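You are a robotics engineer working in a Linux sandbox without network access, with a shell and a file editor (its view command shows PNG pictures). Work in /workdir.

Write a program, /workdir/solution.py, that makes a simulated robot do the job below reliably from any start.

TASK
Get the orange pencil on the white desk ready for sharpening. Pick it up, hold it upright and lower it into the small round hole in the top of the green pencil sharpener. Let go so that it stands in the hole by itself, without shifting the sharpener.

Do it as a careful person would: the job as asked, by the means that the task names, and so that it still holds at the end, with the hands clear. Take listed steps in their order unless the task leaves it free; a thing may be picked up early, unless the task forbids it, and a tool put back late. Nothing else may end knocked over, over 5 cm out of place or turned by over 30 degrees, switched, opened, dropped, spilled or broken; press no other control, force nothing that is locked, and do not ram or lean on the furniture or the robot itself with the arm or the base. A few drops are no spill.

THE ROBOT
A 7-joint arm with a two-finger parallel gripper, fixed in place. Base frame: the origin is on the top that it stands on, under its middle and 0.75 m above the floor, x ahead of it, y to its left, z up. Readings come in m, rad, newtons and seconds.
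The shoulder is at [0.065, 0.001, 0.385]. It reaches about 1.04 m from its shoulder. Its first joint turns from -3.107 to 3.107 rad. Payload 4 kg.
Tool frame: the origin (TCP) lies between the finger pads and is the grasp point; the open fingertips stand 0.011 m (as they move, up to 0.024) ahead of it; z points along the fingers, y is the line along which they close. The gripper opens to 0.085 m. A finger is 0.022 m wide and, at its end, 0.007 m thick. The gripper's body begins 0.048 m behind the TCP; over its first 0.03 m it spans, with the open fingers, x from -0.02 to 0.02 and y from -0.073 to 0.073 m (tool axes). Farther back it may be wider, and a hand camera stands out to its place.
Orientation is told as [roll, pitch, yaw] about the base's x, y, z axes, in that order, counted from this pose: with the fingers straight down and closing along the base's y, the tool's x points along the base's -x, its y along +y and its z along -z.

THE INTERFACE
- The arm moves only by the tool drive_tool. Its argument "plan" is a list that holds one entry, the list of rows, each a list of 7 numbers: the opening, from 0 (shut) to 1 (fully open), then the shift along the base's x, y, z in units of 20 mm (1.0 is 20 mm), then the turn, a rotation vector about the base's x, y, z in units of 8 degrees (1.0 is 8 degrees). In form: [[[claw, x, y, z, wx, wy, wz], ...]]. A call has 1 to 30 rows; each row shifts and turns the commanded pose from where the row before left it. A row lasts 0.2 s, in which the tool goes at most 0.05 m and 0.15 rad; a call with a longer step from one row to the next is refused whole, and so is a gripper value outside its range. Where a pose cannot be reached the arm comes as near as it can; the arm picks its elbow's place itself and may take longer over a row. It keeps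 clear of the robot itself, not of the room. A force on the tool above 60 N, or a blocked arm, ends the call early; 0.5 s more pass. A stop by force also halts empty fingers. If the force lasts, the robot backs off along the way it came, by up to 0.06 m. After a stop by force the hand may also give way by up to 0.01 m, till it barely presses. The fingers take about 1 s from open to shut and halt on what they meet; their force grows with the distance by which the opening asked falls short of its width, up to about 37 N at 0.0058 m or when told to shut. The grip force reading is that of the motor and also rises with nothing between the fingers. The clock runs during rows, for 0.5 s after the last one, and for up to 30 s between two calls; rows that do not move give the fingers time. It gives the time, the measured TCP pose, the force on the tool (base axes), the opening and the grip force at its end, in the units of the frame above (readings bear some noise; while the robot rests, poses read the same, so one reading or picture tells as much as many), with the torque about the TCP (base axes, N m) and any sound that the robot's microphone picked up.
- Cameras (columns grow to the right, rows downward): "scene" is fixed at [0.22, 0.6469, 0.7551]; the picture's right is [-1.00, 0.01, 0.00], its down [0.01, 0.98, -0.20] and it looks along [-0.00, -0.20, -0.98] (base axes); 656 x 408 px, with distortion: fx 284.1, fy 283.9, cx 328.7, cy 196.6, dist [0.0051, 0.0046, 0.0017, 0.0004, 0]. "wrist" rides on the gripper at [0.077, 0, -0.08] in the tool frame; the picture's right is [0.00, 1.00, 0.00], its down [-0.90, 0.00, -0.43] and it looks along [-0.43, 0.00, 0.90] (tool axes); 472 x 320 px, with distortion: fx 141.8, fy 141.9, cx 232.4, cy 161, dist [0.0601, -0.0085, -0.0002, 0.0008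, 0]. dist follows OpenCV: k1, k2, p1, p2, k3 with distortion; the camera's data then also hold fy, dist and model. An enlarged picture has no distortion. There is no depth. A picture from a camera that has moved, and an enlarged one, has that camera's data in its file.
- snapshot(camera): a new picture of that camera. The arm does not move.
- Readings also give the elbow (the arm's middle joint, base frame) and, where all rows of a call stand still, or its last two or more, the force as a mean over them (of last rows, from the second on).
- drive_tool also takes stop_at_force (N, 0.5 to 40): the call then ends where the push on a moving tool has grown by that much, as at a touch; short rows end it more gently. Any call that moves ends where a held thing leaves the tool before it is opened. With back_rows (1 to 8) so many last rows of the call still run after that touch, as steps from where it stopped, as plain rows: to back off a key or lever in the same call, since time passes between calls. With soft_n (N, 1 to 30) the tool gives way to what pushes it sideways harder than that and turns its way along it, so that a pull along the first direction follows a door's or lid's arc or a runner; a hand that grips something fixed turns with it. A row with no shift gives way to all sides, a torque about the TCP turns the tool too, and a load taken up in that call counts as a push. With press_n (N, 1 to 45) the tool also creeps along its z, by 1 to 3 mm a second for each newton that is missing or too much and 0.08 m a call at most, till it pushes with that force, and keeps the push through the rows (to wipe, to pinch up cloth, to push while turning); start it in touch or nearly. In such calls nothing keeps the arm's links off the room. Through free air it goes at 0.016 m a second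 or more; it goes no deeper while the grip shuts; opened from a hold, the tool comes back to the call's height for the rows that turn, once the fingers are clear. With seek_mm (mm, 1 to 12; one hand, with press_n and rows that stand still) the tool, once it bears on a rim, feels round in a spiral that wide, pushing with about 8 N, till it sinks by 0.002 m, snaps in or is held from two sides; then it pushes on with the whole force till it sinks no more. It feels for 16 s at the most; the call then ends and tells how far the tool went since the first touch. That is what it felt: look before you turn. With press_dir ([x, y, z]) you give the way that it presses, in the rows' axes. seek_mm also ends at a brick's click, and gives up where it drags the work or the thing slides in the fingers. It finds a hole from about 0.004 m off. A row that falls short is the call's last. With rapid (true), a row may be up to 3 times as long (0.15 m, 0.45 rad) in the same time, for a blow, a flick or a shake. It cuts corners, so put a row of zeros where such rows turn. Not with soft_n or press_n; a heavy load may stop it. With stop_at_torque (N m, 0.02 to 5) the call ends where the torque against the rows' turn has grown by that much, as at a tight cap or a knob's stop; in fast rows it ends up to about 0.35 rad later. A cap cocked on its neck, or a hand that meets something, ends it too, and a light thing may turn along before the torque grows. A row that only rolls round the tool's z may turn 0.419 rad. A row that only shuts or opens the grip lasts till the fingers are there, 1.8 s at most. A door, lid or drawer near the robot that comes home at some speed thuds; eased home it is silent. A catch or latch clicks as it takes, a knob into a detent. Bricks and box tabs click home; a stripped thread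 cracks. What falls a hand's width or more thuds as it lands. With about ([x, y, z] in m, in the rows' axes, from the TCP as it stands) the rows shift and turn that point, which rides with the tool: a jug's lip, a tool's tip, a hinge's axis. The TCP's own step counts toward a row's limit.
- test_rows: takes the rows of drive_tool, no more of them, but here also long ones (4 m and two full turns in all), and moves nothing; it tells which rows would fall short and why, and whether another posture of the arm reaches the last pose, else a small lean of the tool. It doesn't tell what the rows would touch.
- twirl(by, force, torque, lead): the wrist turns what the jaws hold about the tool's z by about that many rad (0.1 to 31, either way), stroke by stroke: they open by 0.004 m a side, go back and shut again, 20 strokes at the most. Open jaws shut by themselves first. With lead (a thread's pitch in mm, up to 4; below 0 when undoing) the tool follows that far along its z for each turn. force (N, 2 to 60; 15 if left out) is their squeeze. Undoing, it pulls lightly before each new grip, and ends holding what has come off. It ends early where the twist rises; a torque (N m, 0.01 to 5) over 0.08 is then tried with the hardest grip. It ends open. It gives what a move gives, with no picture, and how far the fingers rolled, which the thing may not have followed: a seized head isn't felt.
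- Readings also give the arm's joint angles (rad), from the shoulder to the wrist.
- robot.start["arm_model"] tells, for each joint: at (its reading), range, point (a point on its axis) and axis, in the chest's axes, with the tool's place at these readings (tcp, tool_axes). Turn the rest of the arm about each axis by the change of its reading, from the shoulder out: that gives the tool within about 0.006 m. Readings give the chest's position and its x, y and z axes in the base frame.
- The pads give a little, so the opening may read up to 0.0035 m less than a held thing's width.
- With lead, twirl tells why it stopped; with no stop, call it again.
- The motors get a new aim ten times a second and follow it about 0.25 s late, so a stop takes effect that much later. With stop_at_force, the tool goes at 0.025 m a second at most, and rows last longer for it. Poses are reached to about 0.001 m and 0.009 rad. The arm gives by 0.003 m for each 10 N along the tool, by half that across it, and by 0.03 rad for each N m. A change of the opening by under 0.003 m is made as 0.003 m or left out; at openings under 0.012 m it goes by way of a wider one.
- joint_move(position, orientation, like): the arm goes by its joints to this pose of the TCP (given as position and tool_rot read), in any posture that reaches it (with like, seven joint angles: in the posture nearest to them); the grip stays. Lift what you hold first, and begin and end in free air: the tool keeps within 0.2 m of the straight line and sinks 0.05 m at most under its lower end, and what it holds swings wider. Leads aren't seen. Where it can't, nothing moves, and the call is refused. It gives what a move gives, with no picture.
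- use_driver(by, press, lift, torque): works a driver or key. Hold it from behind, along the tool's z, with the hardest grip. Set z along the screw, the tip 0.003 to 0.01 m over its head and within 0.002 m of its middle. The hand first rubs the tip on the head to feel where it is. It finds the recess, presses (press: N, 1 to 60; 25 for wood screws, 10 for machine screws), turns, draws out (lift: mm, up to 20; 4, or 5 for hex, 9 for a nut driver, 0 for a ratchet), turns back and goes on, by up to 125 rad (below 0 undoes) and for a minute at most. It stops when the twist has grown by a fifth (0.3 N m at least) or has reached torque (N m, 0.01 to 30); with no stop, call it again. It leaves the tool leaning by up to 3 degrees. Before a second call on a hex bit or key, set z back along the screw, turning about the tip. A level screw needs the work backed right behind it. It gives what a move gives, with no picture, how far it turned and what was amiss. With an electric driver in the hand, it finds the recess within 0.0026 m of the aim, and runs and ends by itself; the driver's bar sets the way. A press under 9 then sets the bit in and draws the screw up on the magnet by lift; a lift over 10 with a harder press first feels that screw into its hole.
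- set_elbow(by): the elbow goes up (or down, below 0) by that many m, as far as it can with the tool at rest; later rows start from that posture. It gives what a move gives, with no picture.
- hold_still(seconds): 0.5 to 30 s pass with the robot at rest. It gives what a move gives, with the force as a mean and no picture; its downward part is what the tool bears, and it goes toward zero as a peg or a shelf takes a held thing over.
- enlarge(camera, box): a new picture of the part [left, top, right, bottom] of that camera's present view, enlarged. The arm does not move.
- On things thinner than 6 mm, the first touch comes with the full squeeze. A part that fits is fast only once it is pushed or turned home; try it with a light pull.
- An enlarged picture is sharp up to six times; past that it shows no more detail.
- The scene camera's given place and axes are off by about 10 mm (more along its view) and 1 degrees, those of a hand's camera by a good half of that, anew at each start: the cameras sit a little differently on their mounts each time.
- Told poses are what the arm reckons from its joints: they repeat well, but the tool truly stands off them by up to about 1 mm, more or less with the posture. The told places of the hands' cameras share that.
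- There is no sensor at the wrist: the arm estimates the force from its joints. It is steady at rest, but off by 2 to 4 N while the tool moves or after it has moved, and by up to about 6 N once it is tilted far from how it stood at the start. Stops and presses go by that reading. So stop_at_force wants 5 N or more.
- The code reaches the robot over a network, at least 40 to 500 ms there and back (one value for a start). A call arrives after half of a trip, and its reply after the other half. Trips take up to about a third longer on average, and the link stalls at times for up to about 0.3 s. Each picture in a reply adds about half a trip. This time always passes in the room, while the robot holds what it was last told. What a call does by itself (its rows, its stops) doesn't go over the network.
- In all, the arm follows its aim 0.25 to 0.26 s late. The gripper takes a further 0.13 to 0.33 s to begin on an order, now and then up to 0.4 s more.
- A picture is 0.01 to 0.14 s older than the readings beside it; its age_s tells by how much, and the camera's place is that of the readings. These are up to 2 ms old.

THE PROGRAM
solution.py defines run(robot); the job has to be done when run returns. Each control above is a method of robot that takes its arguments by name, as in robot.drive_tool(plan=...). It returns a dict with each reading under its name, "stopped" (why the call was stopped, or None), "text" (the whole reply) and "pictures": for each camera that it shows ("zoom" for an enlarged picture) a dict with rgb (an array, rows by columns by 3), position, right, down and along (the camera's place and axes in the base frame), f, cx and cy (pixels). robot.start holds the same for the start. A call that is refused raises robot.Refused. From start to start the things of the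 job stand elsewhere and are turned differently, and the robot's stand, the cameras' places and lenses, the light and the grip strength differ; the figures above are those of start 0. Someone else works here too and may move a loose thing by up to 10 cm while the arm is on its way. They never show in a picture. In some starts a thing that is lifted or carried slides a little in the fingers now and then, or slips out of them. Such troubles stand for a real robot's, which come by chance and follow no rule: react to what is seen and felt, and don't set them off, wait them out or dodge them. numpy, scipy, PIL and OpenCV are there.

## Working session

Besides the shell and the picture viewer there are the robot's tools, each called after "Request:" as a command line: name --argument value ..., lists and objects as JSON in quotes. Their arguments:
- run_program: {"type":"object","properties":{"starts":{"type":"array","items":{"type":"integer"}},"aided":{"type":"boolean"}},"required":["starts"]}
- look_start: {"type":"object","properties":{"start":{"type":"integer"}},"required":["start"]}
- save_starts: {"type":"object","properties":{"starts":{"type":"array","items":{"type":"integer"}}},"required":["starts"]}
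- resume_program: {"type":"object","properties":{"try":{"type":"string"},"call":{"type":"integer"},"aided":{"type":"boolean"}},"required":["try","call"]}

Start 0 reads:
time: 0.0
position: [-0.0493, 0.4571, 0.3816]
tool_rot: [0.0, 0.0, 0.0]
force: [0.0, 0.0, 0.0]
torque: [0.0, 0.0, 0.0]
grip_width: 0.0853
finger_force: 0.1
joint angles: [1.726, 0.41, -0.117, 1.421, 0.049, 1.314, 1.295]
elbow: [0.0399, 0.1659, 0.7711]
chest position: [0.0, 0.0001, 0.3849]
chest axes: [[1.0, 0.0002, 0.0], [-0.0002, 1.0, 0.0], [0.0, 0.0, 1.0]]
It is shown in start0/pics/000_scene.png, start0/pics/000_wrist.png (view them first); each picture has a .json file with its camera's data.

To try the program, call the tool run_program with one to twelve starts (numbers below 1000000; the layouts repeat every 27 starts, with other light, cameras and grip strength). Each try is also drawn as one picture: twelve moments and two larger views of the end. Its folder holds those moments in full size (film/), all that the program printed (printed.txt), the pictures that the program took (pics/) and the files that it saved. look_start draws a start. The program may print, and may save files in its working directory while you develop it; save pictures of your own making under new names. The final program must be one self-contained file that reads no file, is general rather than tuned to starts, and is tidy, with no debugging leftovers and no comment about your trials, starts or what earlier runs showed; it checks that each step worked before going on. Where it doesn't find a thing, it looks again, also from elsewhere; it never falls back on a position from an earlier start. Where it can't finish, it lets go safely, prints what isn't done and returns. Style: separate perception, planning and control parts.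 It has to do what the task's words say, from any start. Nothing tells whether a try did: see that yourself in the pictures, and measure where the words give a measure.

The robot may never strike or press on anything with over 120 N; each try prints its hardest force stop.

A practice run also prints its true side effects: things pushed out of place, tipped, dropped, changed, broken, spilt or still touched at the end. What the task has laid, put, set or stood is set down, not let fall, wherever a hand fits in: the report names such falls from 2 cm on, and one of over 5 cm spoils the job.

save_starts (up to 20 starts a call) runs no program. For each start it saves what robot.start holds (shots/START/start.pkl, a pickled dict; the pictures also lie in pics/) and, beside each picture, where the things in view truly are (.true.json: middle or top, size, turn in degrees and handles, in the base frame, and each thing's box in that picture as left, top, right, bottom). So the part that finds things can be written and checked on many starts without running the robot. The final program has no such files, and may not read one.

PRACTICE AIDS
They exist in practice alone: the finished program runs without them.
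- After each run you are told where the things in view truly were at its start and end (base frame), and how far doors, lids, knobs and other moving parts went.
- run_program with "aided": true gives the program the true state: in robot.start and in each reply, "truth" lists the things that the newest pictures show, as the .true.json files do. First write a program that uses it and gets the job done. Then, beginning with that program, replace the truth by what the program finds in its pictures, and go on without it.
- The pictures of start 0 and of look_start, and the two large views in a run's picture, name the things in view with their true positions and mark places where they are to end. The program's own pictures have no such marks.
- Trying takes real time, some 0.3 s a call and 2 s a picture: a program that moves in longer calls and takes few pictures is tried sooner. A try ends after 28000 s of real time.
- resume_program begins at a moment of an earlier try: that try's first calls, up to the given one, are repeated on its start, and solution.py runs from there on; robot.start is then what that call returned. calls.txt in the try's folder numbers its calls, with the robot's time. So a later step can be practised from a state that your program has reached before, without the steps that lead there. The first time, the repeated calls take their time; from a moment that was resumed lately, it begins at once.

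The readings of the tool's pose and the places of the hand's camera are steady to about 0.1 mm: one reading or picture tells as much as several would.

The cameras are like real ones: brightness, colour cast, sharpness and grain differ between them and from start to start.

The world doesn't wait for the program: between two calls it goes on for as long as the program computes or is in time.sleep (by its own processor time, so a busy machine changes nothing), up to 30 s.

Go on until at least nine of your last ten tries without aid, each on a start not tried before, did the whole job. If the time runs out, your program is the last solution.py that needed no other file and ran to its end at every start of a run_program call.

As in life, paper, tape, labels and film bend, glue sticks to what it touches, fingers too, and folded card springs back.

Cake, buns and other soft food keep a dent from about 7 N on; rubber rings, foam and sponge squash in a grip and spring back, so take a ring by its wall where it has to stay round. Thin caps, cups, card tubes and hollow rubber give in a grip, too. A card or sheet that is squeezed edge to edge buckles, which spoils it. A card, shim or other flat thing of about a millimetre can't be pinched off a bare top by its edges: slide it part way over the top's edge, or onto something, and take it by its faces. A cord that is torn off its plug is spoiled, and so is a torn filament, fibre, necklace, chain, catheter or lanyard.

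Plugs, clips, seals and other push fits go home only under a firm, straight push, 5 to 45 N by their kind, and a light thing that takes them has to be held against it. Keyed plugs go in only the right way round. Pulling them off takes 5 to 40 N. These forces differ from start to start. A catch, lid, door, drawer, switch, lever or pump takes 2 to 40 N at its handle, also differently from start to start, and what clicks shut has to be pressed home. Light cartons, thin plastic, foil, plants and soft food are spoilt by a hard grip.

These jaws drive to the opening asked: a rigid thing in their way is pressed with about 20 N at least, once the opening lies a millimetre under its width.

```bash
cd /workdir && ls -laR . | head -50 && cat start0/pics/*.json; nproc; python3 -c "import cv2, numpy, scipy; print(cv2.__version__, numpy.__version__, scipy.__version__)"; python3 --version
```

```text
.:
total 16
drwxr-xr-x  4 agent agent 4096 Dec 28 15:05 .
drwxr-xr-x 22 root  root  4096 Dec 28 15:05 ..
drwxr-xr-x  2 agent agent 4096 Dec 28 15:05 pics
drwxr-xr-x  3 agent agent 4096 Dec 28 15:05 start0

./pics:
total 8
drwxr-xr-x 2 agent agent 4096 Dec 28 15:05 .
drwxr-xr-x 4 agent agent 4096 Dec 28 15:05 ..

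./start0:
total 12
drwxr-xr-x 3 agent agent 4096 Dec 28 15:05 .
drwxr-xr-x 4 agent agent 4096 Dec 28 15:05 ..
drwxr-xr-x 2 agent agent 4096 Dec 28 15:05 pics

./start0/pics:
total 676
drwxr-xr-x 2 agent agent   4096 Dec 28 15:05 .
drwxr-xr-x 3 agent agent   4096 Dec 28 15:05 ..
-rw-r--r-- 1 agent agent    270 Jan  1  1970 000_scene.json
-rw-r--r-- 1 agent agent 445224 Jan  1  1970 000_scene.png
-rw-r--r-- 1 agent agent    274 Jan  1  1970 000_wrist.json
-rw-r--r-- 1 agent agent 228519 Jan  1  1970 000_wrist.png
{"position": [0.22, 0.6469, 0.7551], "right": [-1.0, 0.0069, 0.0], "down": [0.0068, 0.9789, -0.2042], "along": [-0.0014, -0.2042, -0.9789], "f": 284.1, "cx": 328.7, "cy": 196.6, "fy": 283.9, "dist": [0.0051, 0.0046, 0.0017, 0.0004, 0], "model": "radial", "age_s": 0.034}{"position": [-0.1272, 0.4574, 0.4622], "right": [0.0007, 1.0, 0.001], "down": [0.9021, -0.0009, 0.4315], "along": [0.4315, 0.0006, -0.9021], "f": 141.8, "cx": 232.4, "cy": 161.0, "fy": 141.9, "dist": [0.0601, -0.0085, -0.0002, 0.0008, 0], "model": "radial", "age_s": 0.018}2
4.12.0 2.3.5 1.16.1
Python 3.13.15
```

View /workdir/start0/pics/000_scene.png

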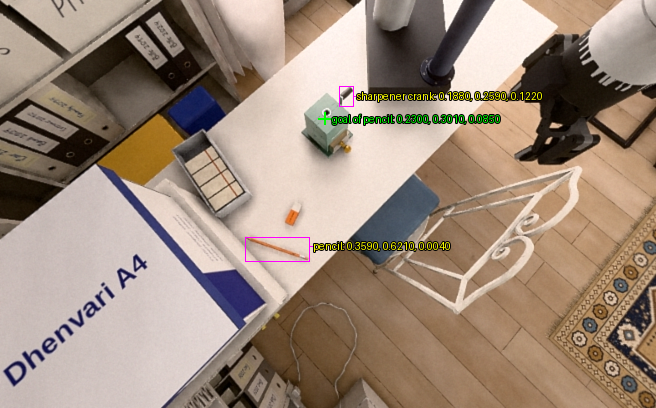

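View /workdir/start0/pics/000_wrist.png

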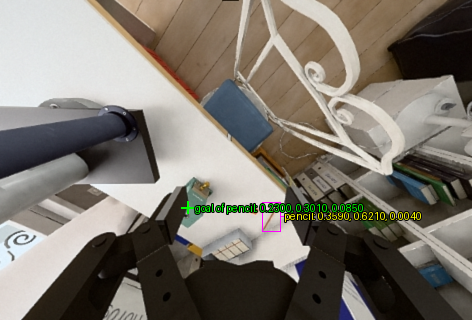

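Request:
save_starts --starts '[0,1,2,3,4,5,6,7,8,9,10,11,12,13]'

```text
shots/0: start.pkl, pics/000_scene.true.json, pics/000_wrist.true.json
shots/1: start.pkl, pics/000_scene.true.json, pics/000_wrist.true.json
shots/2: start.pkl, pics/000_scene.true.json, pics/000_wrist.true.json
shots/3: start.pkl, pics/000_scene.true.json, pics/000_wrist.true.json
shots/4: start.pkl, pics/000_scene.true.json, pics/000_wrist.true.json
shots/5: start.pkl, pics/000_scene.true.json, pics/000_wrist.true.json
shots/6: start.pkl, pics/000_scene.true.json, pics/000_wrist.true.json
shots/7: start.pkl, pics/000_scene.true.json, pics/000_wrist.true.json
shots/8: start.pkl, pics/000_scene.true.json, pics/000_wrist.true.json
shots/9: start.pkl, pics/000_scene.true.json, pics/000_wrist.true.json
shots/10: start.pkl, pics/000_scene.true.json, pics/000_wrist.true.json
shots/11: start.pkl, pics/000_scene.true.json, pics/000_wrist.true.json
shots/12: start.pkl, pics/000_scene.true.json, pics/000_wrist.true.json
shots/13: start.pkl, pics/000_scene.true.json, pics/000_wrist.true.json
```

```bash
cd /workdir && ls -R shots/0; cat shots/0/pics/*.true.json; echo; python3 -c "
import pickle
d=pickle.load(open('shots/0/start.pkl','rb'))
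for k,v in d.items():
    if k=='pictures':
        for c,p in v.items():
            print(c,{a:(b if a!='rgb' else (b.shape,b.dtype)) for a,b in p.items()})
    else: print(k,v)
"
for i in $(seq 0 13); do echo $i; cat shots/$i/pics/000_scene.true.json; echo; done
```

```text
shots/0:
pics
start.pkl

shots/0/pics:
000_scene.json
000_scene.png
000_scene.true.json
000_wrist.json
000_wrist.png
000_wrist.true.json
{"time_s": 0.0, "things": [{"name": "pencil", "centre": [0.359, 0.621, 0.004], "size": [0.172, 0.008, 0.008], "yaw": -18.0, "tilt": 0, "foot_top_z": [0.0, 0.008], "box": [245, 237, 309, 261]}, {"name": "sharpener hole", "top": [0.23, 0.301, 0.085], "size": [0.011, 0.011], "yaw": 45.0}, {"name": "sharpener crank", "centre": [0.188, 0.259, 0.122], "handles": [[0.182, 0.252, 0.135]], "moves": "turns", "axis": [-0.71, -0.71, 0.0], "pivot": [0.201, 0.272, 0.09], "now": 0.0, "shut_open": [0.0, 360.0], "box": [339, 86, 353, 106]}]}{"time_s": 0.0, "things": [{"name": "pencil", "centre": [0.359, 0.621, 0.004], "size": [0.172, 0.008, 0.008], "yaw": -18.0, "tilt": 0, "foot_top_z": [0.0, 0.008], "box": [262, 202, 280, 231]}, {"name": "sharpener hole", "top": [0.23, 0.301, 0.085], "size": [0.011, 0.011], "yaw": 45.0}, {"name": "sharpener crank", "centre": [0.188, 0.259, 0.122], "handles": [[0.182, 0.252, 0.135]], "moves": "turns", "axis": [-0.71, -0.71, 0.0], "pivot": [0.201, 0.272, 0.09], "now": 0.0, "shut_open": [0.0, 360.0]}]}
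stopped None
text time: 0.0
position: [-0.0493, 0.4571, 0.3816]
tool_rot: [0.0, 0.0, 0.0]
force: [0.0, 0.0, 0.0]
torque: [0.0, 0.0, 0.0]
grip_width: 0.0853
finger_force: 0.1
joint angles: [1.726, 0.41, -0.117, 1.421, 0.049, 1.314, 1.295]
elbow: [0.0399, 0.1659, 0.7711]
chest position: [0.0, 0.0001, 0.3849]
chest axes: [[1.0, 0.0002, 0.0], [-0.0002, 1.0, 0.0], [0.0, 0.0, 1.0]]
time 0.0
position [-0.0493, 0.4571, 0.3816]
tool_rot [0.0, 0.0, 0.0]
force [0.0, 0.0, 0.0]
torque [0.0, 0.0, 0.0]
grip_width 0.0853
finger_force 0.1
joint angles [1.726, 0.41, -0.117, 1.421, 0.049, 1.314, 1.295]
elbow [0.0399, 0.1659, 0.7711]
chest position [0.0, 0.0001, 0.3849]
chest axes [[1.0, 0.0002, 0.0], [-0.0002, 1.0, 0.0], [0.0, 0.0, 1.0]]
scene {'position': array([0.22  , 0.6469, 0.7551]), 'right': array([-1.    ,  0.0069,  0.    ]), 'down': array([ 0.0068,  0.9789, -0.2042]), 'along': array([-0.0014, -0.2042, -0.9789]), 'f': 284.1, 'cx': 328.7, 'cy': 196.6, 'fy': 283.9, 'dist': array([0.0051, 0.0046, 0.0017, 0.0004, 0.    ]), 'model': 'radial', 'age_s': 0.034, 'rgb': ((408, 656, 3), dtype('uint8'))}
wrist {'position': array([-0.1272,  0.4574,  0.4622]), 'right': array([7.e-04, 1.e+00, 1.e-03]), 'down': array([ 9.021e-01, -9.000e-04,  4.315e-01]), 'along': array([ 4.315e-01,  6.000e-04, -9.021e-01]), 'f': 141.8, 'cx': 232.4, 'cy': 161.0, 'fy': 141.9, 'dist': array([ 0.0601, -0.0085, -0.0002,  0.0008,  0.    ]), 'model': 'radial', 'age_s': 0.018, 'rgb': ((320, 472, 3), dtype('uint8'))}
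arm_model {'at': [1.72561, 0.41085, -0.11746, 1.41983, 0.04869, 1.31353, 1.29591], 'range': [[-3.05433, 3.05433], [-2.19911, 2.19911], [-3.05433, 3.05433], [0.03491, 2.53073], [-3.05433, 3.05433], [-2.04204, 2.04204], [-3.05433, 3.05433]], 'point': [[0.06, 0.0, -0.1283], [0.0653, 0.0008, 0.0], [0.0587, 0.0848, 0.1929], [0.0396, 0.1662, 0.3861], [-0.0213, 0.3586, 0.3334], [-0.0493, 0.4571, 0.3064], [-0.0494, 0.4571, 0.139]], 'axis': [[0.0, 0.0, 1.0], [-0.988, -0.1541, 0.0], [0.0616, -0.3947, -0.9168], [-0.9647, -0.2592, 0.0468], [0.2624, -0.9308, 0.2543], [-0.9625, -0.2714, -0.0003], [-0.0002, -0.0002, 1.0]], 'slides': [False, False, False, False, False, False, False], 'tcp': [-0.0494, 0.4571, -0.0031], 'tool_axes': [[-1.0, 0.0001, -0.0002], [0.0001, 1.0, 0.0002], [0.0002, 0.0002, -1.0]]}
0
{"time_s": 0.0, "things": [{"name": "pencil", "centre": [0.359, 0.621, 0.004], "size": [0.172, 0.008, 0.008], "yaw": -18.0, "tilt": 0, "foot_top_z": [0.0, 0.008], "box": [245, 237, 309, 261]}, {"name": "sharpener hole", "top": [0.23, 0.301, 0.085], "size": [0.011, 0.011], "yaw": 45.0}, {"name": "sharpener crank", "centre": [0.188, 0.259, 0.122], "handles": [[0.182, 0.252, 0.135]], "moves": "turns", "axis": [-0.71, -0.71, 0.0], "pivot": [0.201, 0.272, 0.09], "now": 0.0, "shut_open": [0.0, 360.0], "box": [339, 86, 353, 106]}]}
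1
{"time_s": 0.0, "things": [{"name": "pencil", "centre": [0.402, 0.496, 0.004], "size": [0.172, 0.008, 0.008], "yaw": -140.0, "tilt": 0, "foot_top_z": [0.0, 0.008], "box": [159, 311, 266, 381]}, {"name": "sharpener hole", "top": [0.301, 0.371, 0.085], "size": [0.011, 0.011], "yaw": 45.0}, {"name": "sharpener crank", "centre": [0.259, 0.33, 0.122], "handles": [[0.252, 0.323, 0.135]], "moves": "turns", "axis": [-0.71, -0.71, 0.0], "pivot": [0.272, 0.343, 0.09], "now": 0.0, "shut_open": [0.0, 360.0], "box": [310, 212, 335, 246]}, {"name": "pencil sharpener", "centre": [0.301, 0.371, 0.063], "size": [0.1, 0.11, 0.125], "yaw": -135.0, "tilt": 0, "foot_top_z": [0.0, 0.125], "box": [245, 216, 335, 319]}, {"name": "shavings drawer", "centre": [0.275, 0.397, 0.028], "handles": [[0.244, 0.428, 0.03]], "moves": "slides", "axis": [-0.71, 0.71, 0.0], "now": 0.0, "shut_open": [0.0, 0.052], "box": [288, 275, 328, 318]}, {"name": "eraser", "centre": [0.389, 0.601, 0.006], "size": [0.062, 0.022, 0.012], "yaw": -115.0, "tilt": 0, "foot_top_z": [0.0, 0.012], "box": [204, 401, 222, 410]}]}
2
{"time_s": 0.0, "things": [{"name": "pencil", "centre": [0.412, 0.435, 0.004], "size": [0.172, 0.008, 0.008], "yaw": -44.0, "tilt": 0, "foot_top_z": [0.0, 0.008], "box": [240, 299, 277, 374]}, {"name": "sharpener hole", "top": [0.265, 0.407, 0.085], "size": [0.011, 0.011], "yaw": 45.0}, {"name": "paper floor lamp", "centre": [0.516, -0.12, 0.105], "size": [0.247, 0.28, 1.71], "yaw": -45.0, "tilt": 0, "foot_top_z": [-0.75, 0.96], "box": [211, -14, 321, 248]}, {"name": "sharpener crank", "centre": [0.223, 0.365, 0.122], "handles": [[0.217, 0.359, 0.135]], "moves": "turns", "axis": [-0.71, -0.71, 0.0], "pivot": [0.237, 0.378, 0.09], "now": 0.0, "shut_open": [0.0, 360.0], "box": [351, 276, 372, 301]}, {"name":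 "pencil sharpener", "centre": [0.265, 0.407, 0.063], "size": [0.1, 0.11, 0.125], "yaw": -135.0, "tilt": 0, "foot_top_z": [0.0, 0.125], "box": [296, 278, 367, 376]}]}
3
{"time_s": 0.0, "things": [{"name": "pencil", "centre": [0.44, 0.609, 0.004], "size": [0.172, 0.008, 0.008], "yaw": -130.0, "tilt": 0, "foot_top_z": [0.0, 0.008], "box": [200, 290, 268, 344]}, {"name": "sharpener hole", "top": [0.265, 0.407, 0.085], "size": [0.011, 0.011], "yaw": 45.0}, {"name": "sharpener crank", "centre": [0.223, 0.365, 0.122], "handles": [[0.217, 0.359, 0.135]], "moves": "turns", "axis": [-0.71, -0.71, 0.0], "pivot": [0.237, 0.378, 0.09], "now": 0.0, "shut_open": [0.0, 360.0], "box": [344, 204, 360, 225]}, {"name": "pencil sharpener", "centre": [0.265, 0.407, 0.063], "size": [0.1, 0.11, 0.125], "yaw": -135.0, "tilt": 0, "foot_top_z": [0.0, 0.125], "box": [300, 206, 356, 274]}, {"name": "shavings drawer", "centre": [0.239, 0.432, 0.028], "handles": [[0.209, 0.463, 0.03]], "moves": "slides", "axis": [-0.71, 0.71, 0.0], "now": 0.0, "shut_open": [0.0, 0.052], "box": [326, 246, 352, 273]}, {"name": "banded card bundle", "centre": [0.596, 0.5, 0.025], "size": [0.084, 0.036, 0.042], "yaw": -143.0, "tilt": 0, "foot_top_z": [0.004, 0.046], "box": [162, 239, 204, 269]}, {"name": "banded card bundle", "centre": [0.571, 0.532, 0.025], "size": [0.084, 0.036, 0.042], "yaw": -143.0, "tilt": 0, "foot_top_z": [0.004, 0.046], "box": [167, 253, 209, 285]}, {"name": "card tray", "centre": [0.573, 0.53, 0.025], "size": [0.1, 0.22, 0.05], "yaw": -143.0, "tilt": 0, "foot_top_z": [0.0, 0.05], "box": [152, 218, 228, 326]}, {"name": "banded card bundle", "centre": [0.547, 0.564, 0.025], "size": [0.084, 0.036, 0.042], "yaw": -143.0, "tilt": 0, "foot_top_z": [0.004, 0.046], "box": [171, 269, 214, 302]}, {"name":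 "banded card bundle", "centre": [0.523, 0.596, 0.025], "size": [0.084, 0.036, 0.042], "yaw": -143.0, "tilt": 0, "foot_top_z": [0.004, 0.046], "box": [175, 285, 219, 319]}, {"name": "paper floor lamp", "centre": [0.516, -0.12, 0.105], "size": [0.247, 0.28, 1.71], "yaw": -45.0, "tilt": 0, "foot_top_z": [-0.75, 0.96], "box": [231, -16, 313, 171]}]}
4
{"time_s": 0.0, "things": [{"name": "pencil", "centre": [0.399, 0.63, 0.004], "size": [0.172, 0.008, 0.008], "yaw": 138.0, "tilt": 0, "foot_top_z": [0.0, 0.008], "box": [292, 250, 351, 295]}, {"name": "sharpener hole", "top": [0.265, 0.336, 0.085], "size": [0.011, 0.011], "yaw": 45.0}, {"name": "sharpener crank", "centre": [0.223, 0.294, 0.122], "handles": [[0.217, 0.288, 0.135]], "moves": "turns", "axis": [-0.71, -0.71, 0.0], "pivot": [0.237, 0.308, 0.09], "now": 0.0, "shut_open": [0.0, 360.0], "box": [378, 105, 393, 124]}, {"name": "pencil sharpener", "centre": [0.265, 0.336, 0.063], "size": [0.1, 0.11, 0.125], "yaw": -135.0, "tilt": 0, "foot_top_z": [0.0, 0.125], "box": [335, 112, 392, 180]}, {"name": "shavings drawer", "centre": [0.239, 0.362, 0.028], "handles": [[0.209, 0.392, 0.03]], "moves": "slides", "axis": [-0.71, 0.71, 0.0], "now": 0.0, "shut_open": [0.0, 0.052], "box": [366, 148, 392, 174]}, {"name": "eraser", "centre": [0.353, 0.566, 0.006], "size": [0.062, 0.022, 0.012], "yaw": -115.0, "tilt": 0, "foot_top_z": [0.0, 0.012], "box": [329, 231, 345, 257]}]}
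5
{"time_s": 0.0, "things": [{"name": "pencil", "centre": [0.381, 0.658, 0.004], "size": [0.172, 0.008, 0.008], "yaw": 115.0, "tilt": 0, "foot_top_z": [0.0, 0.008], "box": [192, 286, 209, 363]}, {"name": "sharpener hole", "top": [0.265, 0.336, 0.085], "size": [0.011, 0.011], "yaw": 45.0}, {"name": "sharpener crank", "centre": [0.223, 0.294, 0.122], "handles": [[0.217, 0.288, 0.135]], "moves": "turns", "axis": [-0.71, -0.71, 0.0], "pivot": [0.237, 0.308, 0.09], "now": 0.0, "shut_open": [0.0, 360.0], "box": [310, 193, 325, 212]}, {"name": "pencil sharpener", "centre": [0.265, 0.336, 0.063], "size": [0.1, 0.11, 0.125], "yaw": -135.0, "tilt": 0, "foot_top_z": [0.0, 0.125], "box": [275, 192, 320, 250]}, {"name": "paper floor lamp", "centre": [0.516, -0.191, 0.105], "size": [0.247, 0.28, 1.71], "yaw": -45.0, "tilt": 0, "foot_top_z": [-0.75, 0.96], "box": [251, -14, 323, 165]}, {"name": "shavings drawer", "centre": [0.239, 0.362, 0.028], "handles": [[0.209, 0.392, 0.03]], "moves": "slides", "axis": [-0.71, 0.71, 0.0], "now": 0.0, "shut_open": [0.0, 0.052], "box": [291, 229, 315, 252]}]}
6
{"time_s": 0.0, "things": [{"name": "pencil", "centre": [0.374, 0.687, 0.004], "size": [0.172, 0.008, 0.008], "yaw": -55.0, "tilt": 0, "foot_top_z": [0.0, 0.008], "box": [380, 266, 403, 349]}, {"name": "sharpener hole", "top": [0.265, 0.336, 0.085], "size": [0.011, 0.011], "yaw": 45.0}, {"name": "sharpener crank", "centre": [0.223, 0.294, 0.122], "handles": [[0.217, 0.288, 0.135]], "moves": "turns", "axis": [-0.71, -0.71, 0.0], "pivot": [0.237, 0.308, 0.09], "now": 0.0, "shut_open": [0.0, 360.0], "box": [142, 357, 175, 370]}, {"name": "shavings drawer", "centre": [0.239, 0.362, 0.028], "handles": [[0.209, 0.392, 0.03]], "moves": "slides", "axis": [-0.71, 0.71, 0.0], "now": 0.0, "shut_open": [0.0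, 0.052], "box": [201, 321, 241, 350]}, {"name": "pencil sharpener", "centre": [0.265, 0.336, 0.063], "size": [0.1, 0.11, 0.125], "yaw": -135.0, "tilt": 0, "foot_top_z": [0.0, 0.125], "box": [164, 336, 250, 408]}]}
7
{"time_s": 0.0, "things": [{"name": "pencil", "centre": [0.367, 0.421, 0.004], "size": [0.172, 0.008, 0.008], "yaw": -19.0, "tilt": 0, "foot_top_z": [0.0, 0.008], "box": [369, 202, 377, 264]}, {"name": "sharpener hole", "top": [0.194, 0.336, 0.085], "size": [0.011, 0.011], "yaw": 45.0}, {"name": "sharpener crank", "centre": [0.153, 0.294, 0.122], "handles": [[0.146, 0.288, 0.135]], "moves": "turns", "axis": [-0.71, -0.71, 0.0], "pivot": [0.166, 0.308, 0.09], "now": 0.0, "shut_open": [0.0, 360.0], "box": [469, 273, 498, 288]}, {"name": "pencil sharpener", "centre": [0.194, 0.336, 0.063], "size": [0.1, 0.11, 0.125], "yaw": -135.0, "tilt": 0, "foot_top_z": [0.0, 0.125], "box": [407, 242, 476, 316]}, {"name": "shavings drawer", "centre": [0.169, 0.362, 0.028], "handles": [[0.138, 0.392, 0.03]], "moves": "slides", "axis": [-0.71, 0.71, 0.0], "now": 0.0, "shut_open": [0.0, 0.052], "box": [415, 288, 450, 319]}, {"name": "eraser", "centre": [0.283, 0.566, 0.006], "size": [0.062, 0.022, 0.012], "yaw": -115.0, "tilt": 0, "foot_top_z": [0.0, 0.012], "box": [316, 272, 344, 285]}, {"name": "banded card bundle", "centre": [0.453, 0.525, 0.025], "size": [0.084, 0.036, 0.042], "yaw": -143.0, "tilt": 0, "foot_top_z": [0.004, 0.046], "box": [306, 194, 342, 222]}, {"name": "banded card bundle", "centre": [0.477, 0.493, 0.025], "size": [0.084, 0.036, 0.042], "yaw": -143.0, "tilt": 0, "foot_top_z": [0.004, 0.046], "box": [315, 184, 350, 212]}]}
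8
{"time_s": 0.0, "things": [{"name": "pencil", "centre": [0.29, 0.711, 0.004], "size": [0.172, 0.008, 0.008], "yaw": 11.0, "tilt": 0, "foot_top_z": [0.0, 0.008], "box": [258, 309, 300, 402]}, {"name": "sharpener hole", "top": [0.23, 0.371, 0.085], "size": [0.011, 0.011], "yaw": 45.0}, {"name": "sharpener crank", "centre": [0.188, 0.33, 0.122], "handles": [[0.182, 0.323, 0.135]], "moves": "turns", "axis": [-0.71, -0.71, 0.0], "pivot": [0.202, 0.343, 0.09], "now": 0.0, "shut_open": [0.0, 360.0], "box": [503, 316, 540, 335]}, {"name": "pencil sharpener", "centre": [0.23, 0.371, 0.063], "size": [0.1, 0.11, 0.125], "yaw": -135.0, "tilt": 0, "foot_top_z": [0.0, 0.125], "box": [418, 274, 507, 361]}, {"name": "shavings drawer", "centre": [0.204, 0.397, 0.028], "handles": [[0.173, 0.428, 0.03]], "moves": "slides", "axis": [-0.71, 0.71, 0.0], "now": 0.0, "shut_open": [0.0, 0.052], "box": [429, 328, 474, 367]}, {"name": "banded card bundle", "centre": [0.536, 0.497, 0.025], "size": [0.084, 0.036, 0.042], "yaw": -143.0, "tilt": 0, "foot_top_z": [0.004, 0.046], "box": [320, 190, 357, 221]}, {"name": "banded card bundle", "centre": [0.512, 0.529, 0.025], "size": [0.084, 0.036, 0.042], "yaw": -143.0, "tilt": 0, "foot_top_z": [0.004, 0.046], "box": [310, 202, 348, 234]}, {"name": "banded card bundle", "centre": [0.56, 0.465, 0.025], "size": [0.084, 0.036, 0.042], "yaw": -143.0, "tilt": 0, "foot_top_z": [0.004, 0.046], "box": [329, 179, 366, 210]}, {"name": "banded card bundle", "centre": [0.488, 0.56, 0.025], "size": [0.084, 0.036, 0.042], "yaw": -143.0, "tilt": 0, "foot_top_z": [0.004, 0.046], "box": [300, 214, 339, 247]}, {"name": "card tray", "centre": [0.537, 0.495, 0.025], "size": [0.1, 0.22, 0.05], "yaw": -143.0, "tilt": 0, "foot_top_z": [0.0, 0.05], "box": [294, 163, 380, 257]},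 {"name": "eraser", "centre": [0.318, 0.601, 0.006], "size": [0.062, 0.022, 0.012], "yaw": -115.0, "tilt": 0, "foot_top_z": [0.0, 0.012], "box": [311, 307, 344, 323]}]}
9
{"time_s": 0.0, "things": [{"name": "pencil", "centre": [0.324, 0.682, 0.004], "size": [0.172, 0.008, 0.008], "yaw": 140.0, "tilt": 0, "foot_top_z": [0.0, 0.008], "box": [162, 310, 238, 354]}, {"name": "sharpener hole", "top": [0.23, 0.371, 0.085], "size": [0.011, 0.011], "yaw": 45.0}, {"name": "sharpener crank", "centre": [0.188, 0.33, 0.122], "handles": [[0.182, 0.323, 0.135]], "moves": "turns", "axis": [-0.71, -0.71, 0.0], "pivot": [0.201, 0.343, 0.09], "now": 0.0, "shut_open": [0.0, 360.0], "box": [214, 119, 232, 148]}, {"name": "pencil sharpener", "centre": [0.23, 0.371, 0.063], "size": [0.1, 0.11, 0.125], "yaw": -135.0, "tilt": 0, "foot_top_z": [0.0, 0.125], "box": [174, 130, 256, 208]}, {"name": "shavings drawer", "centre": [0.204, 0.397, 0.028], "handles": [[0.173, 0.428, 0.03]], "moves": "slides", "axis": [-0.71, 0.71, 0.0], "now": 0.0, "shut_open": [0.0, 0.052], "box": [222, 168, 255, 200]}]}
10
{"time_s": 0.0, "things": [{"name": "pencil", "centre": [0.319, 0.661, 0.004], "size": [0.172, 0.008, 0.008], "yaw": 136.0, "tilt": 0, "foot_top_z": [0.0, 0.008], "box": [215, 251, 243, 349]}, {"name": "sharpener hole", "top": [0.194, 0.336, 0.085], "size": [0.011, 0.011], "yaw": 45.0}, {"name": "sharpener crank", "centre": [0.153, 0.294, 0.122], "handles": [[0.146, 0.288, 0.135]], "moves": "turns", "axis": [-0.71, -0.71, 0.0], "pivot": [0.166, 0.308, 0.09], "now": 0.0, "shut_open": [0.0, 360.0], "box": [449, 244, 483, 257]}, {"name": "pencil sharpener", "centre": [0.194, 0.336, 0.063], "size": [0.1, 0.11, 0.125], "yaw": -135.0, "tilt": 0, "foot_top_z": [0.0, 0.125], "box": [377, 216, 451, 287]}, {"name":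 "shavings drawer", "centre": [0.169, 0.362, 0.028], "handles": [[0.138, 0.392, 0.03]], "moves": "slides", "axis": [-0.71, 0.71, 0.0], "now": 0.0, "shut_open": [0.0, 0.052], "box": [387, 269, 428, 301]}, {"name": "banded card bundle", "centre": [0.501, 0.461, 0.025], "size": [0.084, 0.036, 0.042], "yaw": -143.0, "tilt": 0, "foot_top_z": [0.004, 0.046], "box": [244, 147, 290, 178]}, {"name": "banded card bundle", "centre": [0.525, 0.429, 0.025], "size": [0.084, 0.036, 0.042], "yaw": -143.0, "tilt": 0, "foot_top_z": [0.004, 0.046], "box": [252, 130, 296, 161]}, {"name": "banded card bundle", "centre": [0.477, 0.493, 0.025], "size": [0.084, 0.036, 0.042], "yaw": -143.0, "tilt": 0, "foot_top_z": [0.004, 0.046], "box": [237, 163, 283, 196]}, {"name": "card tray", "centre": [0.502, 0.46, 0.025], "size": [0.1, 0.22, 0.05], "yaw": -143.0, "tilt": 0, "foot_top_z": [0.0, 0.05], "box": [222, 108, 310, 222]}, {"name": "banded card bundle", "centre": [0.453, 0.525, 0.025], "size": [0.084, 0.036, 0.042], "yaw": -143.0, "tilt": 0, "foot_top_z": [0.004, 0.046], "box": [228, 182, 276, 214]}, {"name": "eraser", "centre": [0.283, 0.566, 0.006], "size": [0.062, 0.022, 0.012], "yaw": -115.0, "tilt": 0, "foot_top_z": [0.0, 0.012], "box": [266, 275, 300, 292]}]}
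11
{"time_s": 0.0, "things": [{"name": "pencil", "centre": [0.307, 0.676, 0.004], "size": [0.172, 0.008, 0.008], "yaw": 154.0, "tilt": 0, "foot_top_z": [0.0, 0.008], "box": [411, 281, 426, 385]}, {"name": "sharpener hole", "top": [0.194, 0.336, 0.085], "size": [0.011, 0.011], "yaw": 45.0}, {"name": "sharpener crank", "centre": [0.153, 0.294, 0.122], "handles": [[0.146, 0.288, 0.135]], "moves": "turns", "axis": [-0.71, -0.71, 0.0], "pivot": [0.166, 0.308, 0.09], "now": 0.0, "shut_open": [0.0, 360.0], "box": [152, 243, 180, 267]}, {"name": "pencil sharpener", "centre": [0.194, 0.336, 0.063], "size": [0.1, 0.11, 0.125], "yaw": -135.0, "tilt": 0, "foot_top_z": [0.0, 0.125], "box": [157, 245, 260, 345]}, {"name": "shavings drawer", "centre": [0.169, 0.362, 0.028], "handles": [[0.138, 0.392, 0.03]], "moves": "slides", "axis": [-0.71, 0.71, 0.0], "now": 0.0, "shut_open": [0.0, 0.052], "box": [219, 256, 252, 290]}, {"name": "eraser", "centre": [0.283, 0.566, 0.006], "size": [0.062, 0.022, 0.012], "yaw": -115.0, "tilt": 0, "foot_top_z": [0.0, 0.012], "box": [335, 315, 373, 339]}]}
12
{"time_s": 0.0, "things": [{"name": "pencil", "centre": [0.404, 0.591, 0.004], "size": [0.172, 0.008, 0.008], "yaw": -116.0, "tilt": 0, "foot_top_z": [0.0, 0.008], "box": [330, 219, 399, 228]}, {"name": "sharpener hole", "top": [0.23, 0.371, 0.085], "size": [0.011, 0.011], "yaw": 45.0}, {"name": "sharpener crank", "centre": [0.188, 0.33, 0.122], "handles": [[0.182, 0.323, 0.135]], "moves": "turns", "axis": [-0.71, -0.71, 0.0], "pivot": [0.201, 0.343, 0.09], "now": 0.0, "shut_open": [0.0, 360.0], "box": [210, 162, 232, 177]}, {"name": "pencil sharpener", "centre": [0.23, 0.371, 0.063], "size": [0.1, 0.11, 0.125], "yaw": -135.0, "tilt": 0, "foot_top_z": [0.0, 0.125], "box": [223, 158, 287, 217]}, {"name":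 "shavings drawer", "centre": [0.204, 0.397, 0.028], "handles": [[0.173, 0.428, 0.03]], "moves": "slides", "axis": [-0.71, 0.71, 0.0], "now": 0.0, "shut_open": [0.0, 0.052], "box": [254, 156, 281, 179]}, {"name": "eraser", "centre": [0.318, 0.601, 0.006], "size": [0.062, 0.022, 0.012], "yaw": -115.0, "tilt": 0, "foot_top_z": [0.0, 0.012], "box": [344, 185, 369, 197]}]}
13
{"time_s": 0.0, "things": [{"name": "pencil", "centre": [0.44, 0.495, 0.004], "size": [0.172, 0.008, 0.008], "yaw": -66.0, "tilt": 0, "foot_top_z": [0.0, 0.008], "box": [254, 226, 301, 285]}, {"name": "sharpener hole", "top": [0.265, 0.407, 0.085], "size": [0.011, 0.011], "yaw": 45.0}, {"name": "sharpener crank", "centre": [0.223, 0.365, 0.122], "handles": [[0.217, 0.359, 0.135]], "moves": "turns", "axis": [-0.71, -0.71, 0.0], "pivot": [0.237, 0.378, 0.09], "now": 0.0, "shut_open": [0.0, 360.0], "box": [386, 253, 413, 276]}, {"name": "pencil sharpener", "centre": [0.265, 0.407, 0.063], "size": [0.1, 0.11, 0.125], "yaw": -135.0, "tilt": 0, "foot_top_z": [0.0, 0.125], "box": [332, 236, 387, 318]}, {"name": "shavings drawer", "centre": [0.239, 0.432, 0.028], "handles": [[0.209, 0.463, 0.03]], "moves": "slides", "axis": [-0.71, 0.71, 0.0], "now": 0.0, "shut_open": [0.0, 0.052], "box": [341, 295, 376, 328]}]}
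```

Request:
save_starts --starts '[14,15,16,17,18,19,20,21,22,23,24,25,26]'

```text
shots/14: start.pkl, pics/000_scene.true.json, pics/000_wrist.true.json
shots/15: start.pkl, pics/000_scene.true.json, pics/000_wrist.true.json
shots/16: start.pkl, pics/000_scene.true.json, pics/000_wrist.true.json
shots/17: start.pkl, pics/000_scene.true.json, pics/000_wrist.true.json
shots/18: start.pkl, pics/000_scene.true.json, pics/000_wrist.true.json
shots/19: start.pkl, pics/000_scene.true.json, pics/000_wrist.true.json
shots/20: start.pkl, pics/000_scene.true.json, pics/000_wrist.true.json
shots/21: start.pkl, pics/000_scene.true.json, pics/000_wrist.true.json
shots/22: start.pkl, pics/000_scene.true.json, pics/000_wrist.true.json
shots/23: start.pkl, pics/000_scene.true.json, pics/000_wrist.true.json
shots/24: start.pkl, pics/000_scene.true.json, pics/000_wrist.true.json
shots/25: start.pkl, pics/000_scene.true.json, pics/000_wrist.true.json
shots/26: start.pkl, pics/000_scene.true.json, pics/000_wrist.true.json
```

```bash
cd /workdir && mkdir -p dev && cat > dev/sheet.py <<'E'
import pickle,sys,numpy as np,cv2
from PIL import Image
def sheet(ims,cols,w,h,out,labels=None):
    rows=(len(ims)+cols-1)//cols
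    S=np.zeros((rows*h,cols*w,3),np.uint8)
    for i,im in enumerate(ims):
        s=min(w/im.shape[1],h/im.shape[0])
        r=cv2.resize(im,None,fx=s,fy=s,interpolation=cv2.INTER_CUBIC if s>1 else cv2.INTER_AREA)[:h,:w].copy()
        if labels: cv2.putText(r,str(labels[i]),(4,20),0,0.7,(255,0,255),2)
        S[(i//cols)*h:(i//cols)*h+r.shape[0],(i%cols)*w:(i%cols)*w+r.shape[1]]=r
    Image.fromarray(S).save(out)
if __name__=='__main__':
    for k,rg in enumerate([range(0,9),range(9,18),range(18,27)]):
        ds=[pickle.load(open(f'shots/{i}/start.pkl','rb')) for i in rg]
        sheet([d['pictures']['scene']['rgb'] for d in ds],3,656,420,f'dev/scene{k}.png',list(rg))
        sheet([d['pictures']['wrist']['rgb'] for d in ds],3,500,340,f'dev/wrist{k}.png',list(rg))
        for i,d in zip(rg,ds):
            s=d['pictures']['scene'];w=d['pictures']['wrist']
            print(i,d['position'],d['tool_rot'],s['position'],s['f'],s['rgb'].shape,s['dist'],w['f'],w['rgb'].shape,np.round(w['position']-d['position'],4),w['along'],w['dist'],w['model'],d['chest position'])
E
python3 dev/sheet.py
```

```text
0 [-0.0493, 0.4571, 0.3816] [0.0, 0.0, 0.0] [0.22   0.6469 0.7551] 284.1 (408, 656, 3) [0.0051 0.0046 0.0017 0.0004 0.    ] 141.8 (320, 472, 3) [-0.0779  0.0003  0.0806] [ 4.315e-01  6.000e-04 -9.021e-01] [ 0.0601 -0.0085 -0.0002  0.0008  0.    ] radial [0.0, 0.0001, 0.3849]
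1 [0.3377, 0.3094, 0.3363] [0.0, 0.0, 0.0] [0.2209 0.4932 0.5965] 339.6 (408, 656, 3) [0.0051 0.0046 0.0017 0.0004 0.    ] 141.8 (320, 472, 3) [-0.0776 -0.0005  0.0803] [ 0.4305 -0.0014 -0.9026] [ 0.0601 -0.0085 -0.0002  0.0008  0.    ] radial [-0.0001, 0.0001, 0.3848]
2 [0.424, 0.153, 0.376] [0.002, -0.002, 0.0] [0.2222 0.6391 0.5997] 278.1 (408, 656, 3) [0.0051 0.0046 0.0017 0.0004 0.    ] 141.8 (320, 472, 3) [-0.0775  0.0003  0.0803] [ 4.308e-01  6.000e-04 -9.024e-01] [ 0.0601 -0.0085 -0.0002  0.0008  0.    ] radial [0.0, -0.0002, 0.3849]
3 [0.4426, 0.2955, 0.3022] [0.0, 0.0, 0.0] [0.2211 0.6432 0.7565] 311.5 (408, 656, 3) [0.0051 0.0046 0.0017 0.0004 0.    ] 141.8 (320, 472, 3) [-0.0781  0.0002  0.0803] [ 4.302e-01  6.000e-04 -9.027e-01] [ 0.0601 -0.0085 -0.0002  0.0008  0.    ] radial [-0.0, 0.0, 0.3845]
4 [0.2338, 0.3786, 0.3372] [0.0, -0.002, 0.0] [0.3997 0.6461 0.7553] 302.0 (408, 656, 3) [0.0051 0.0046 0.0017 0.0004 0.    ] 141.8 (320, 472, 3) [-0.0762  0.      0.0806] [ 4.315e-01 -6.000e-04 -9.021e-01] [ 0.0601 -0.0085 -0.0002  0.0008  0.    ] radial [0.0001, -0.0, 0.3849]
5 [0.4281, 0.1698, 0.3706] [0.002, -0.002, 0.0] [0.0532 0.6425 0.7572] 274.9 (408, 656, 3) [0.0051 0.0046 0.0017 0.0004 0.    ] 141.8 (320, 472, 3) [-0.0779 -0.0001  0.0805] [ 0.4312  0.001  -0.9023] [ 0.0601 -0.0085 -0.0002  0.0008  0.    ] radial [-0.0002, 0.0, 0.3849]
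6 [-0.0856, 0.4517, 0.3082] [0.0, 0.0, 0.0] [0.3946 0.504  0.7564] 346.4 (408, 656, 3) [0.0051 0.0046 0.0017 0.0004 0.    ] 141.8 (320, 472, 3) [-0.0765 -0.0002  0.0803] [ 4.322e-01  4.000e-04 -9.018e-01] [ 0.0601 -0.0085 -0.0002  0.0008  0.    ] radial [0.0001, 0.0001, 0.3847]
7 [0.2085, 0.4095, 0.3714] [0.0, 0.0, 0.0] [0.0576 0.6476 0.7571] 315.7 (408, 656, 3) [0.0051 0.0046 0.0017 0.0004 0.    ] 141.8 (320, 472, 3) [-0.0776  0.0002  0.0805] [ 0.4295 -0.0031 -0.9031] [ 0.0601 -0.0085 -0.0002  0.0008  0.    ] radial [-0.0, 0.0001, 0.3849]
8 [0.3465, 0.3627, 0.3406] [0.0, 0.0, 0.002] [0.2277 0.6473 0.5972] 272.8 (408, 656, 3) [0.0051 0.0046 0.0017 0.0004 0.    ] 141.8 (320, 472, 3) [-0.0768  0.0007  0.0804] [ 0.4307  0.0024 -0.9025] [ 0.0601 -0.0085 -0.0002  0.0008  0.    ] radial [0.0, 0.0001, 0.3849]
9 [-0.1056, 0.4476, 0.3455] [0.002, 0.0, 0.0] [0.0492 0.6464 0.7553] 346.3 (408, 656, 3) [0.0051 0.0046 0.0017 0.0004 0.    ] 141.8 (320, 472, 3) [-0.0765  0.0005  0.0803] [ 4.325e-01  2.000e-04 -9.017e-01] [ 0.0601 -0.0085 -0.0002  0.0008  0.    ] radial [0.0001, -0.0, 0.3849]
10 [0.3318, 0.3212, 0.3012] [0.0, 0.0, 0.002] [0.2239 0.4974 0.5956] 294.2 (408, 656, 3) [0.0051 0.0046 0.0017 0.0004 0.    ] 141.8 (320, 472, 3) [-0.0765  0.001   0.0806] [ 4.294e-01  7.000e-04 -9.031e-01] [ 0.0601 -0.0085 -0.0002  0.0008  0.    ] radial [-0.0, 0.0, 0.3849]
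11 [0.1285, 0.4415, 0.3315] [0.0, 0.0, 0.0] [0.3918 0.5015 0.5973] 322.6 (408, 656, 3) [0.0051 0.0046 0.0017 0.0004 0.    ] 141.8 (320, 472, 3) [-0.0761 -0.0001  0.0805] [ 0.43   -0.     -0.9028] [ 0.0601 -0.0085 -0.0002  0.0008  0.    ] radial [0.0001, -0.0, 0.3848]
12 [0.1885, 0.4019, 0.3847] [0.0, 0.0, 0.0] [0.3979 0.5008 0.755 ] 292.7 (408, 656, 3) [0.0051 0.0046 0.0017 0.0004 0.    ] 141.8 (320, 472, 3) [-0.0763  0.0004  0.0803] [ 0.4308  0.0012 -0.9024] [ 0.0601 -0.0085 -0.0002  0.0008  0.    ] radial [-0.0, -0.0001, 0.3848]
13 [0.2181, 0.3903, 0.3841] [0.002, 0.0, 0.0] [0.0585 0.644  0.599 ] 307.9 (408, 656, 3) [0.0051 0.0046 0.0017 0.0004 0.    ] 141.8 (320, 472, 3) [-0.0771 -0.0011  0.0806] [ 0.4304  0.0026 -0.9026] [ 0.0601 -0.0085 -0.0002  0.0008  0.    ] radial [0.0002, 0.0001, 0.3848]
14 [-0.0008, 0.4599, 0.381] [0.0, 0.0, 0.0] [0.0515 0.6425 0.7569] 255.8 (408, 656, 3) [0.0051 0.0046 0.0017 0.0004 0.    ] 141.8 (320, 472, 3) [-0.0767 -0.001   0.0803] [ 4.299e-01 -3.000e-04 -9.029e-01] [ 0.0601 -0.0085 -0.0002  0.0008  0.    ] radial [0.0002, -0.0001, 0.3847]
15 [-0.1239, 0.3548, 0.4054] [0.0, 0.0, 0.002] [0.391  0.6488 0.7578] 294.1 (408, 656, 3) [0.0051 0.0046 0.0017 0.0004 0.    ] 141.8 (320, 472, 3) [-0.0768 -0.0006  0.0803] [ 4.305e-01  4.000e-04 -9.026e-01] [ 0.0601 -0.0085 -0.0002  0.0008  0.    ] radial [-0.0001, 0.0, 0.3848]
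16 [0.4361, 0.3249, 0.3696] [0.0, 0.0, 0.0] [0.0593 0.5024 0.7583] 337.5 (408, 656, 3) [0.0051 0.0046 0.0017 0.0004 0.    ] 141.8 (320, 472, 3) [-0.0764 -0.0007  0.0802] [ 4.303e-01  7.000e-04 -9.026e-01] [ 0.0601 -0.0085 -0.0002  0.0008  0.    ] radial [0.0001, -0.0001, 0.3848]
17 [0.085, 0.4516, 0.3521] [-0.002, 0.0, 0.0] [0.393  0.4938 0.7426] 266.8 (408, 656, 3) [0.0051 0.0046 0.0017 0.0004 0.    ] 141.8 (320, 472, 3) [-0.0773 -0.0008  0.0804] [ 0.4301 -0.0011 -0.9028] [ 0.0601 -0.0085 -0.0002  0.0008  0.    ] radial [0.0001, -0.0001, 0.3847]
18 [0.1537, 0.4705, 0.3737] [0.0, 0.002, 0.0] [0.3919 0.503  0.5976] 303.7 (408, 656, 3) [0.0051 0.0046 0.0017 0.0004 0.    ] 141.8 (320, 472, 3) [-0.0755 -0.0003  0.0799] [ 0.4278  0.0011 -0.9039] [ 0.0601 -0.0085 -0.0002  0.0008  0.    ] radial [0.0, -0.0, 0.3848]
19 [0.2544, 0.3397, 0.357] [-0.002, 0.0, 0.0] [0.0582 0.6493 0.7572] 349.7 (408, 656, 3) [0.0051 0.0046 0.0017 0.0004 0.    ] 141.8 (320, 472, 3) [-0.0773  0.0006  0.0805] [ 4.304e-01 -6.000e-04 -9.026e-01] [ 0.0601 -0.0085 -0.0002  0.0008  0.    ] radial [0.0, 0.0002, 0.385]
20 [0.4643, 0.2823, 0.3583] [0.002, 0.0, 0.0] [0.405  0.4973 0.5959] 251.4 (408, 656, 3) [0.0051 0.0046 0.0017 0.0004 0.    ] 141.8 (320, 472, 3) [-0.0765  0.0006  0.0806] [ 4.304e-01  9.000e-04 -9.027e-01] [ 0.0601 -0.0085 -0.0002  0.0008  0.    ] radial [0.0001, -0.0001, 0.3848]
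21 [0.0043, 0.4371, 0.3643] [0.002, 0.0, 0.002] [0.047  0.6453 0.7558] 253.3 (408, 656, 3) [0.0051 0.0046 0.0017 0.0004 0.    ] 141.8 (320, 472, 3) [-0.0765 -0.0007  0.0802] [ 0.4306  0.0025 -0.9026] [ 0.0601 -0.0085 -0.0002  0.0008  0.    ] radial [0.0, 0.0, 0.3847]
22 [-0.1151, 0.4452, 0.3047] [0.0, 0.0, 0.0] [0.22   0.6453 0.7556] 334.9 (408, 656, 3) [0.0051 0.0046 0.0017 0.0004 0.    ] 141.8 (320, 472, 3) [-0.0774 -0.0002  0.0805] [ 4.300e-01  8.000e-04 -9.028e-01] [ 0.0601 -0.0085 -0.0002  0.0008  0.    ] radial [-0.0, -0.0, 0.385]
23 [-0.037, 0.4583, 0.3249] [0.0, 0.0, 0.0] [0.3911 0.6474 0.598 ] 224.6 (408, 656, 3) [0.0051 0.0046 0.0017 0.0004 0.    ] 141.8 (320, 472, 3) [-0.0763 -0.0003  0.0801] [ 0.43    0.     -0.9028] [ 0.0601 -0.0085 -0.0002  0.0008  0.    ] radial [-0.0001, 0.0001, 0.3849]
24 [0.1364, 0.4392, 0.3565] [0.0, 0.0, 0.0] [0.3961 0.6493 0.7553] 301.9 (408, 656, 3) [0.0051 0.0046 0.0017 0.0004 0.    ] 141.8 (320, 472, 3) [-0.0765 -0.0003  0.0804] [ 4.300e-01  6.000e-04 -9.028e-01] [ 0.0601 -0.0085 -0.0002  0.0008  0.    ] radial [0.0001, 0.0, 0.3847]
25 [0.1235, 0.4428, 0.3239] [0.0, 0.0, 0.0] [0.3924 0.6455 0.5976] 296.3 (408, 656, 3) [0.0051 0.0046 0.0017 0.0004 0.    ] 141.8 (320, 472, 3) [-0.0766 -0.0007  0.0803] [ 4.292e-01  5.000e-04 -9.032e-01] [ 0.0601 -0.0085 -0.0002  0.0008  0.    ] radial [0.0, -0.0, 0.3848]
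26 [0.4329, 0.0752, 0.3775] [0.002, -0.004, 0.0] [0.2192 0.6389 0.5997] 302.3 (408, 656, 3) [0.0051 0.0046 0.0017 0.0004 0.    ] 141.8 (320, 472, 3) [-0.0772 -0.001   0.0803] [ 4.319e-01 -6.000e-04 -9.020e-01] [ 0.0601 -0.0085 -0.0002  0.0008  0.    ] radial [-0.0001, 0.0001, 0.3847]
```

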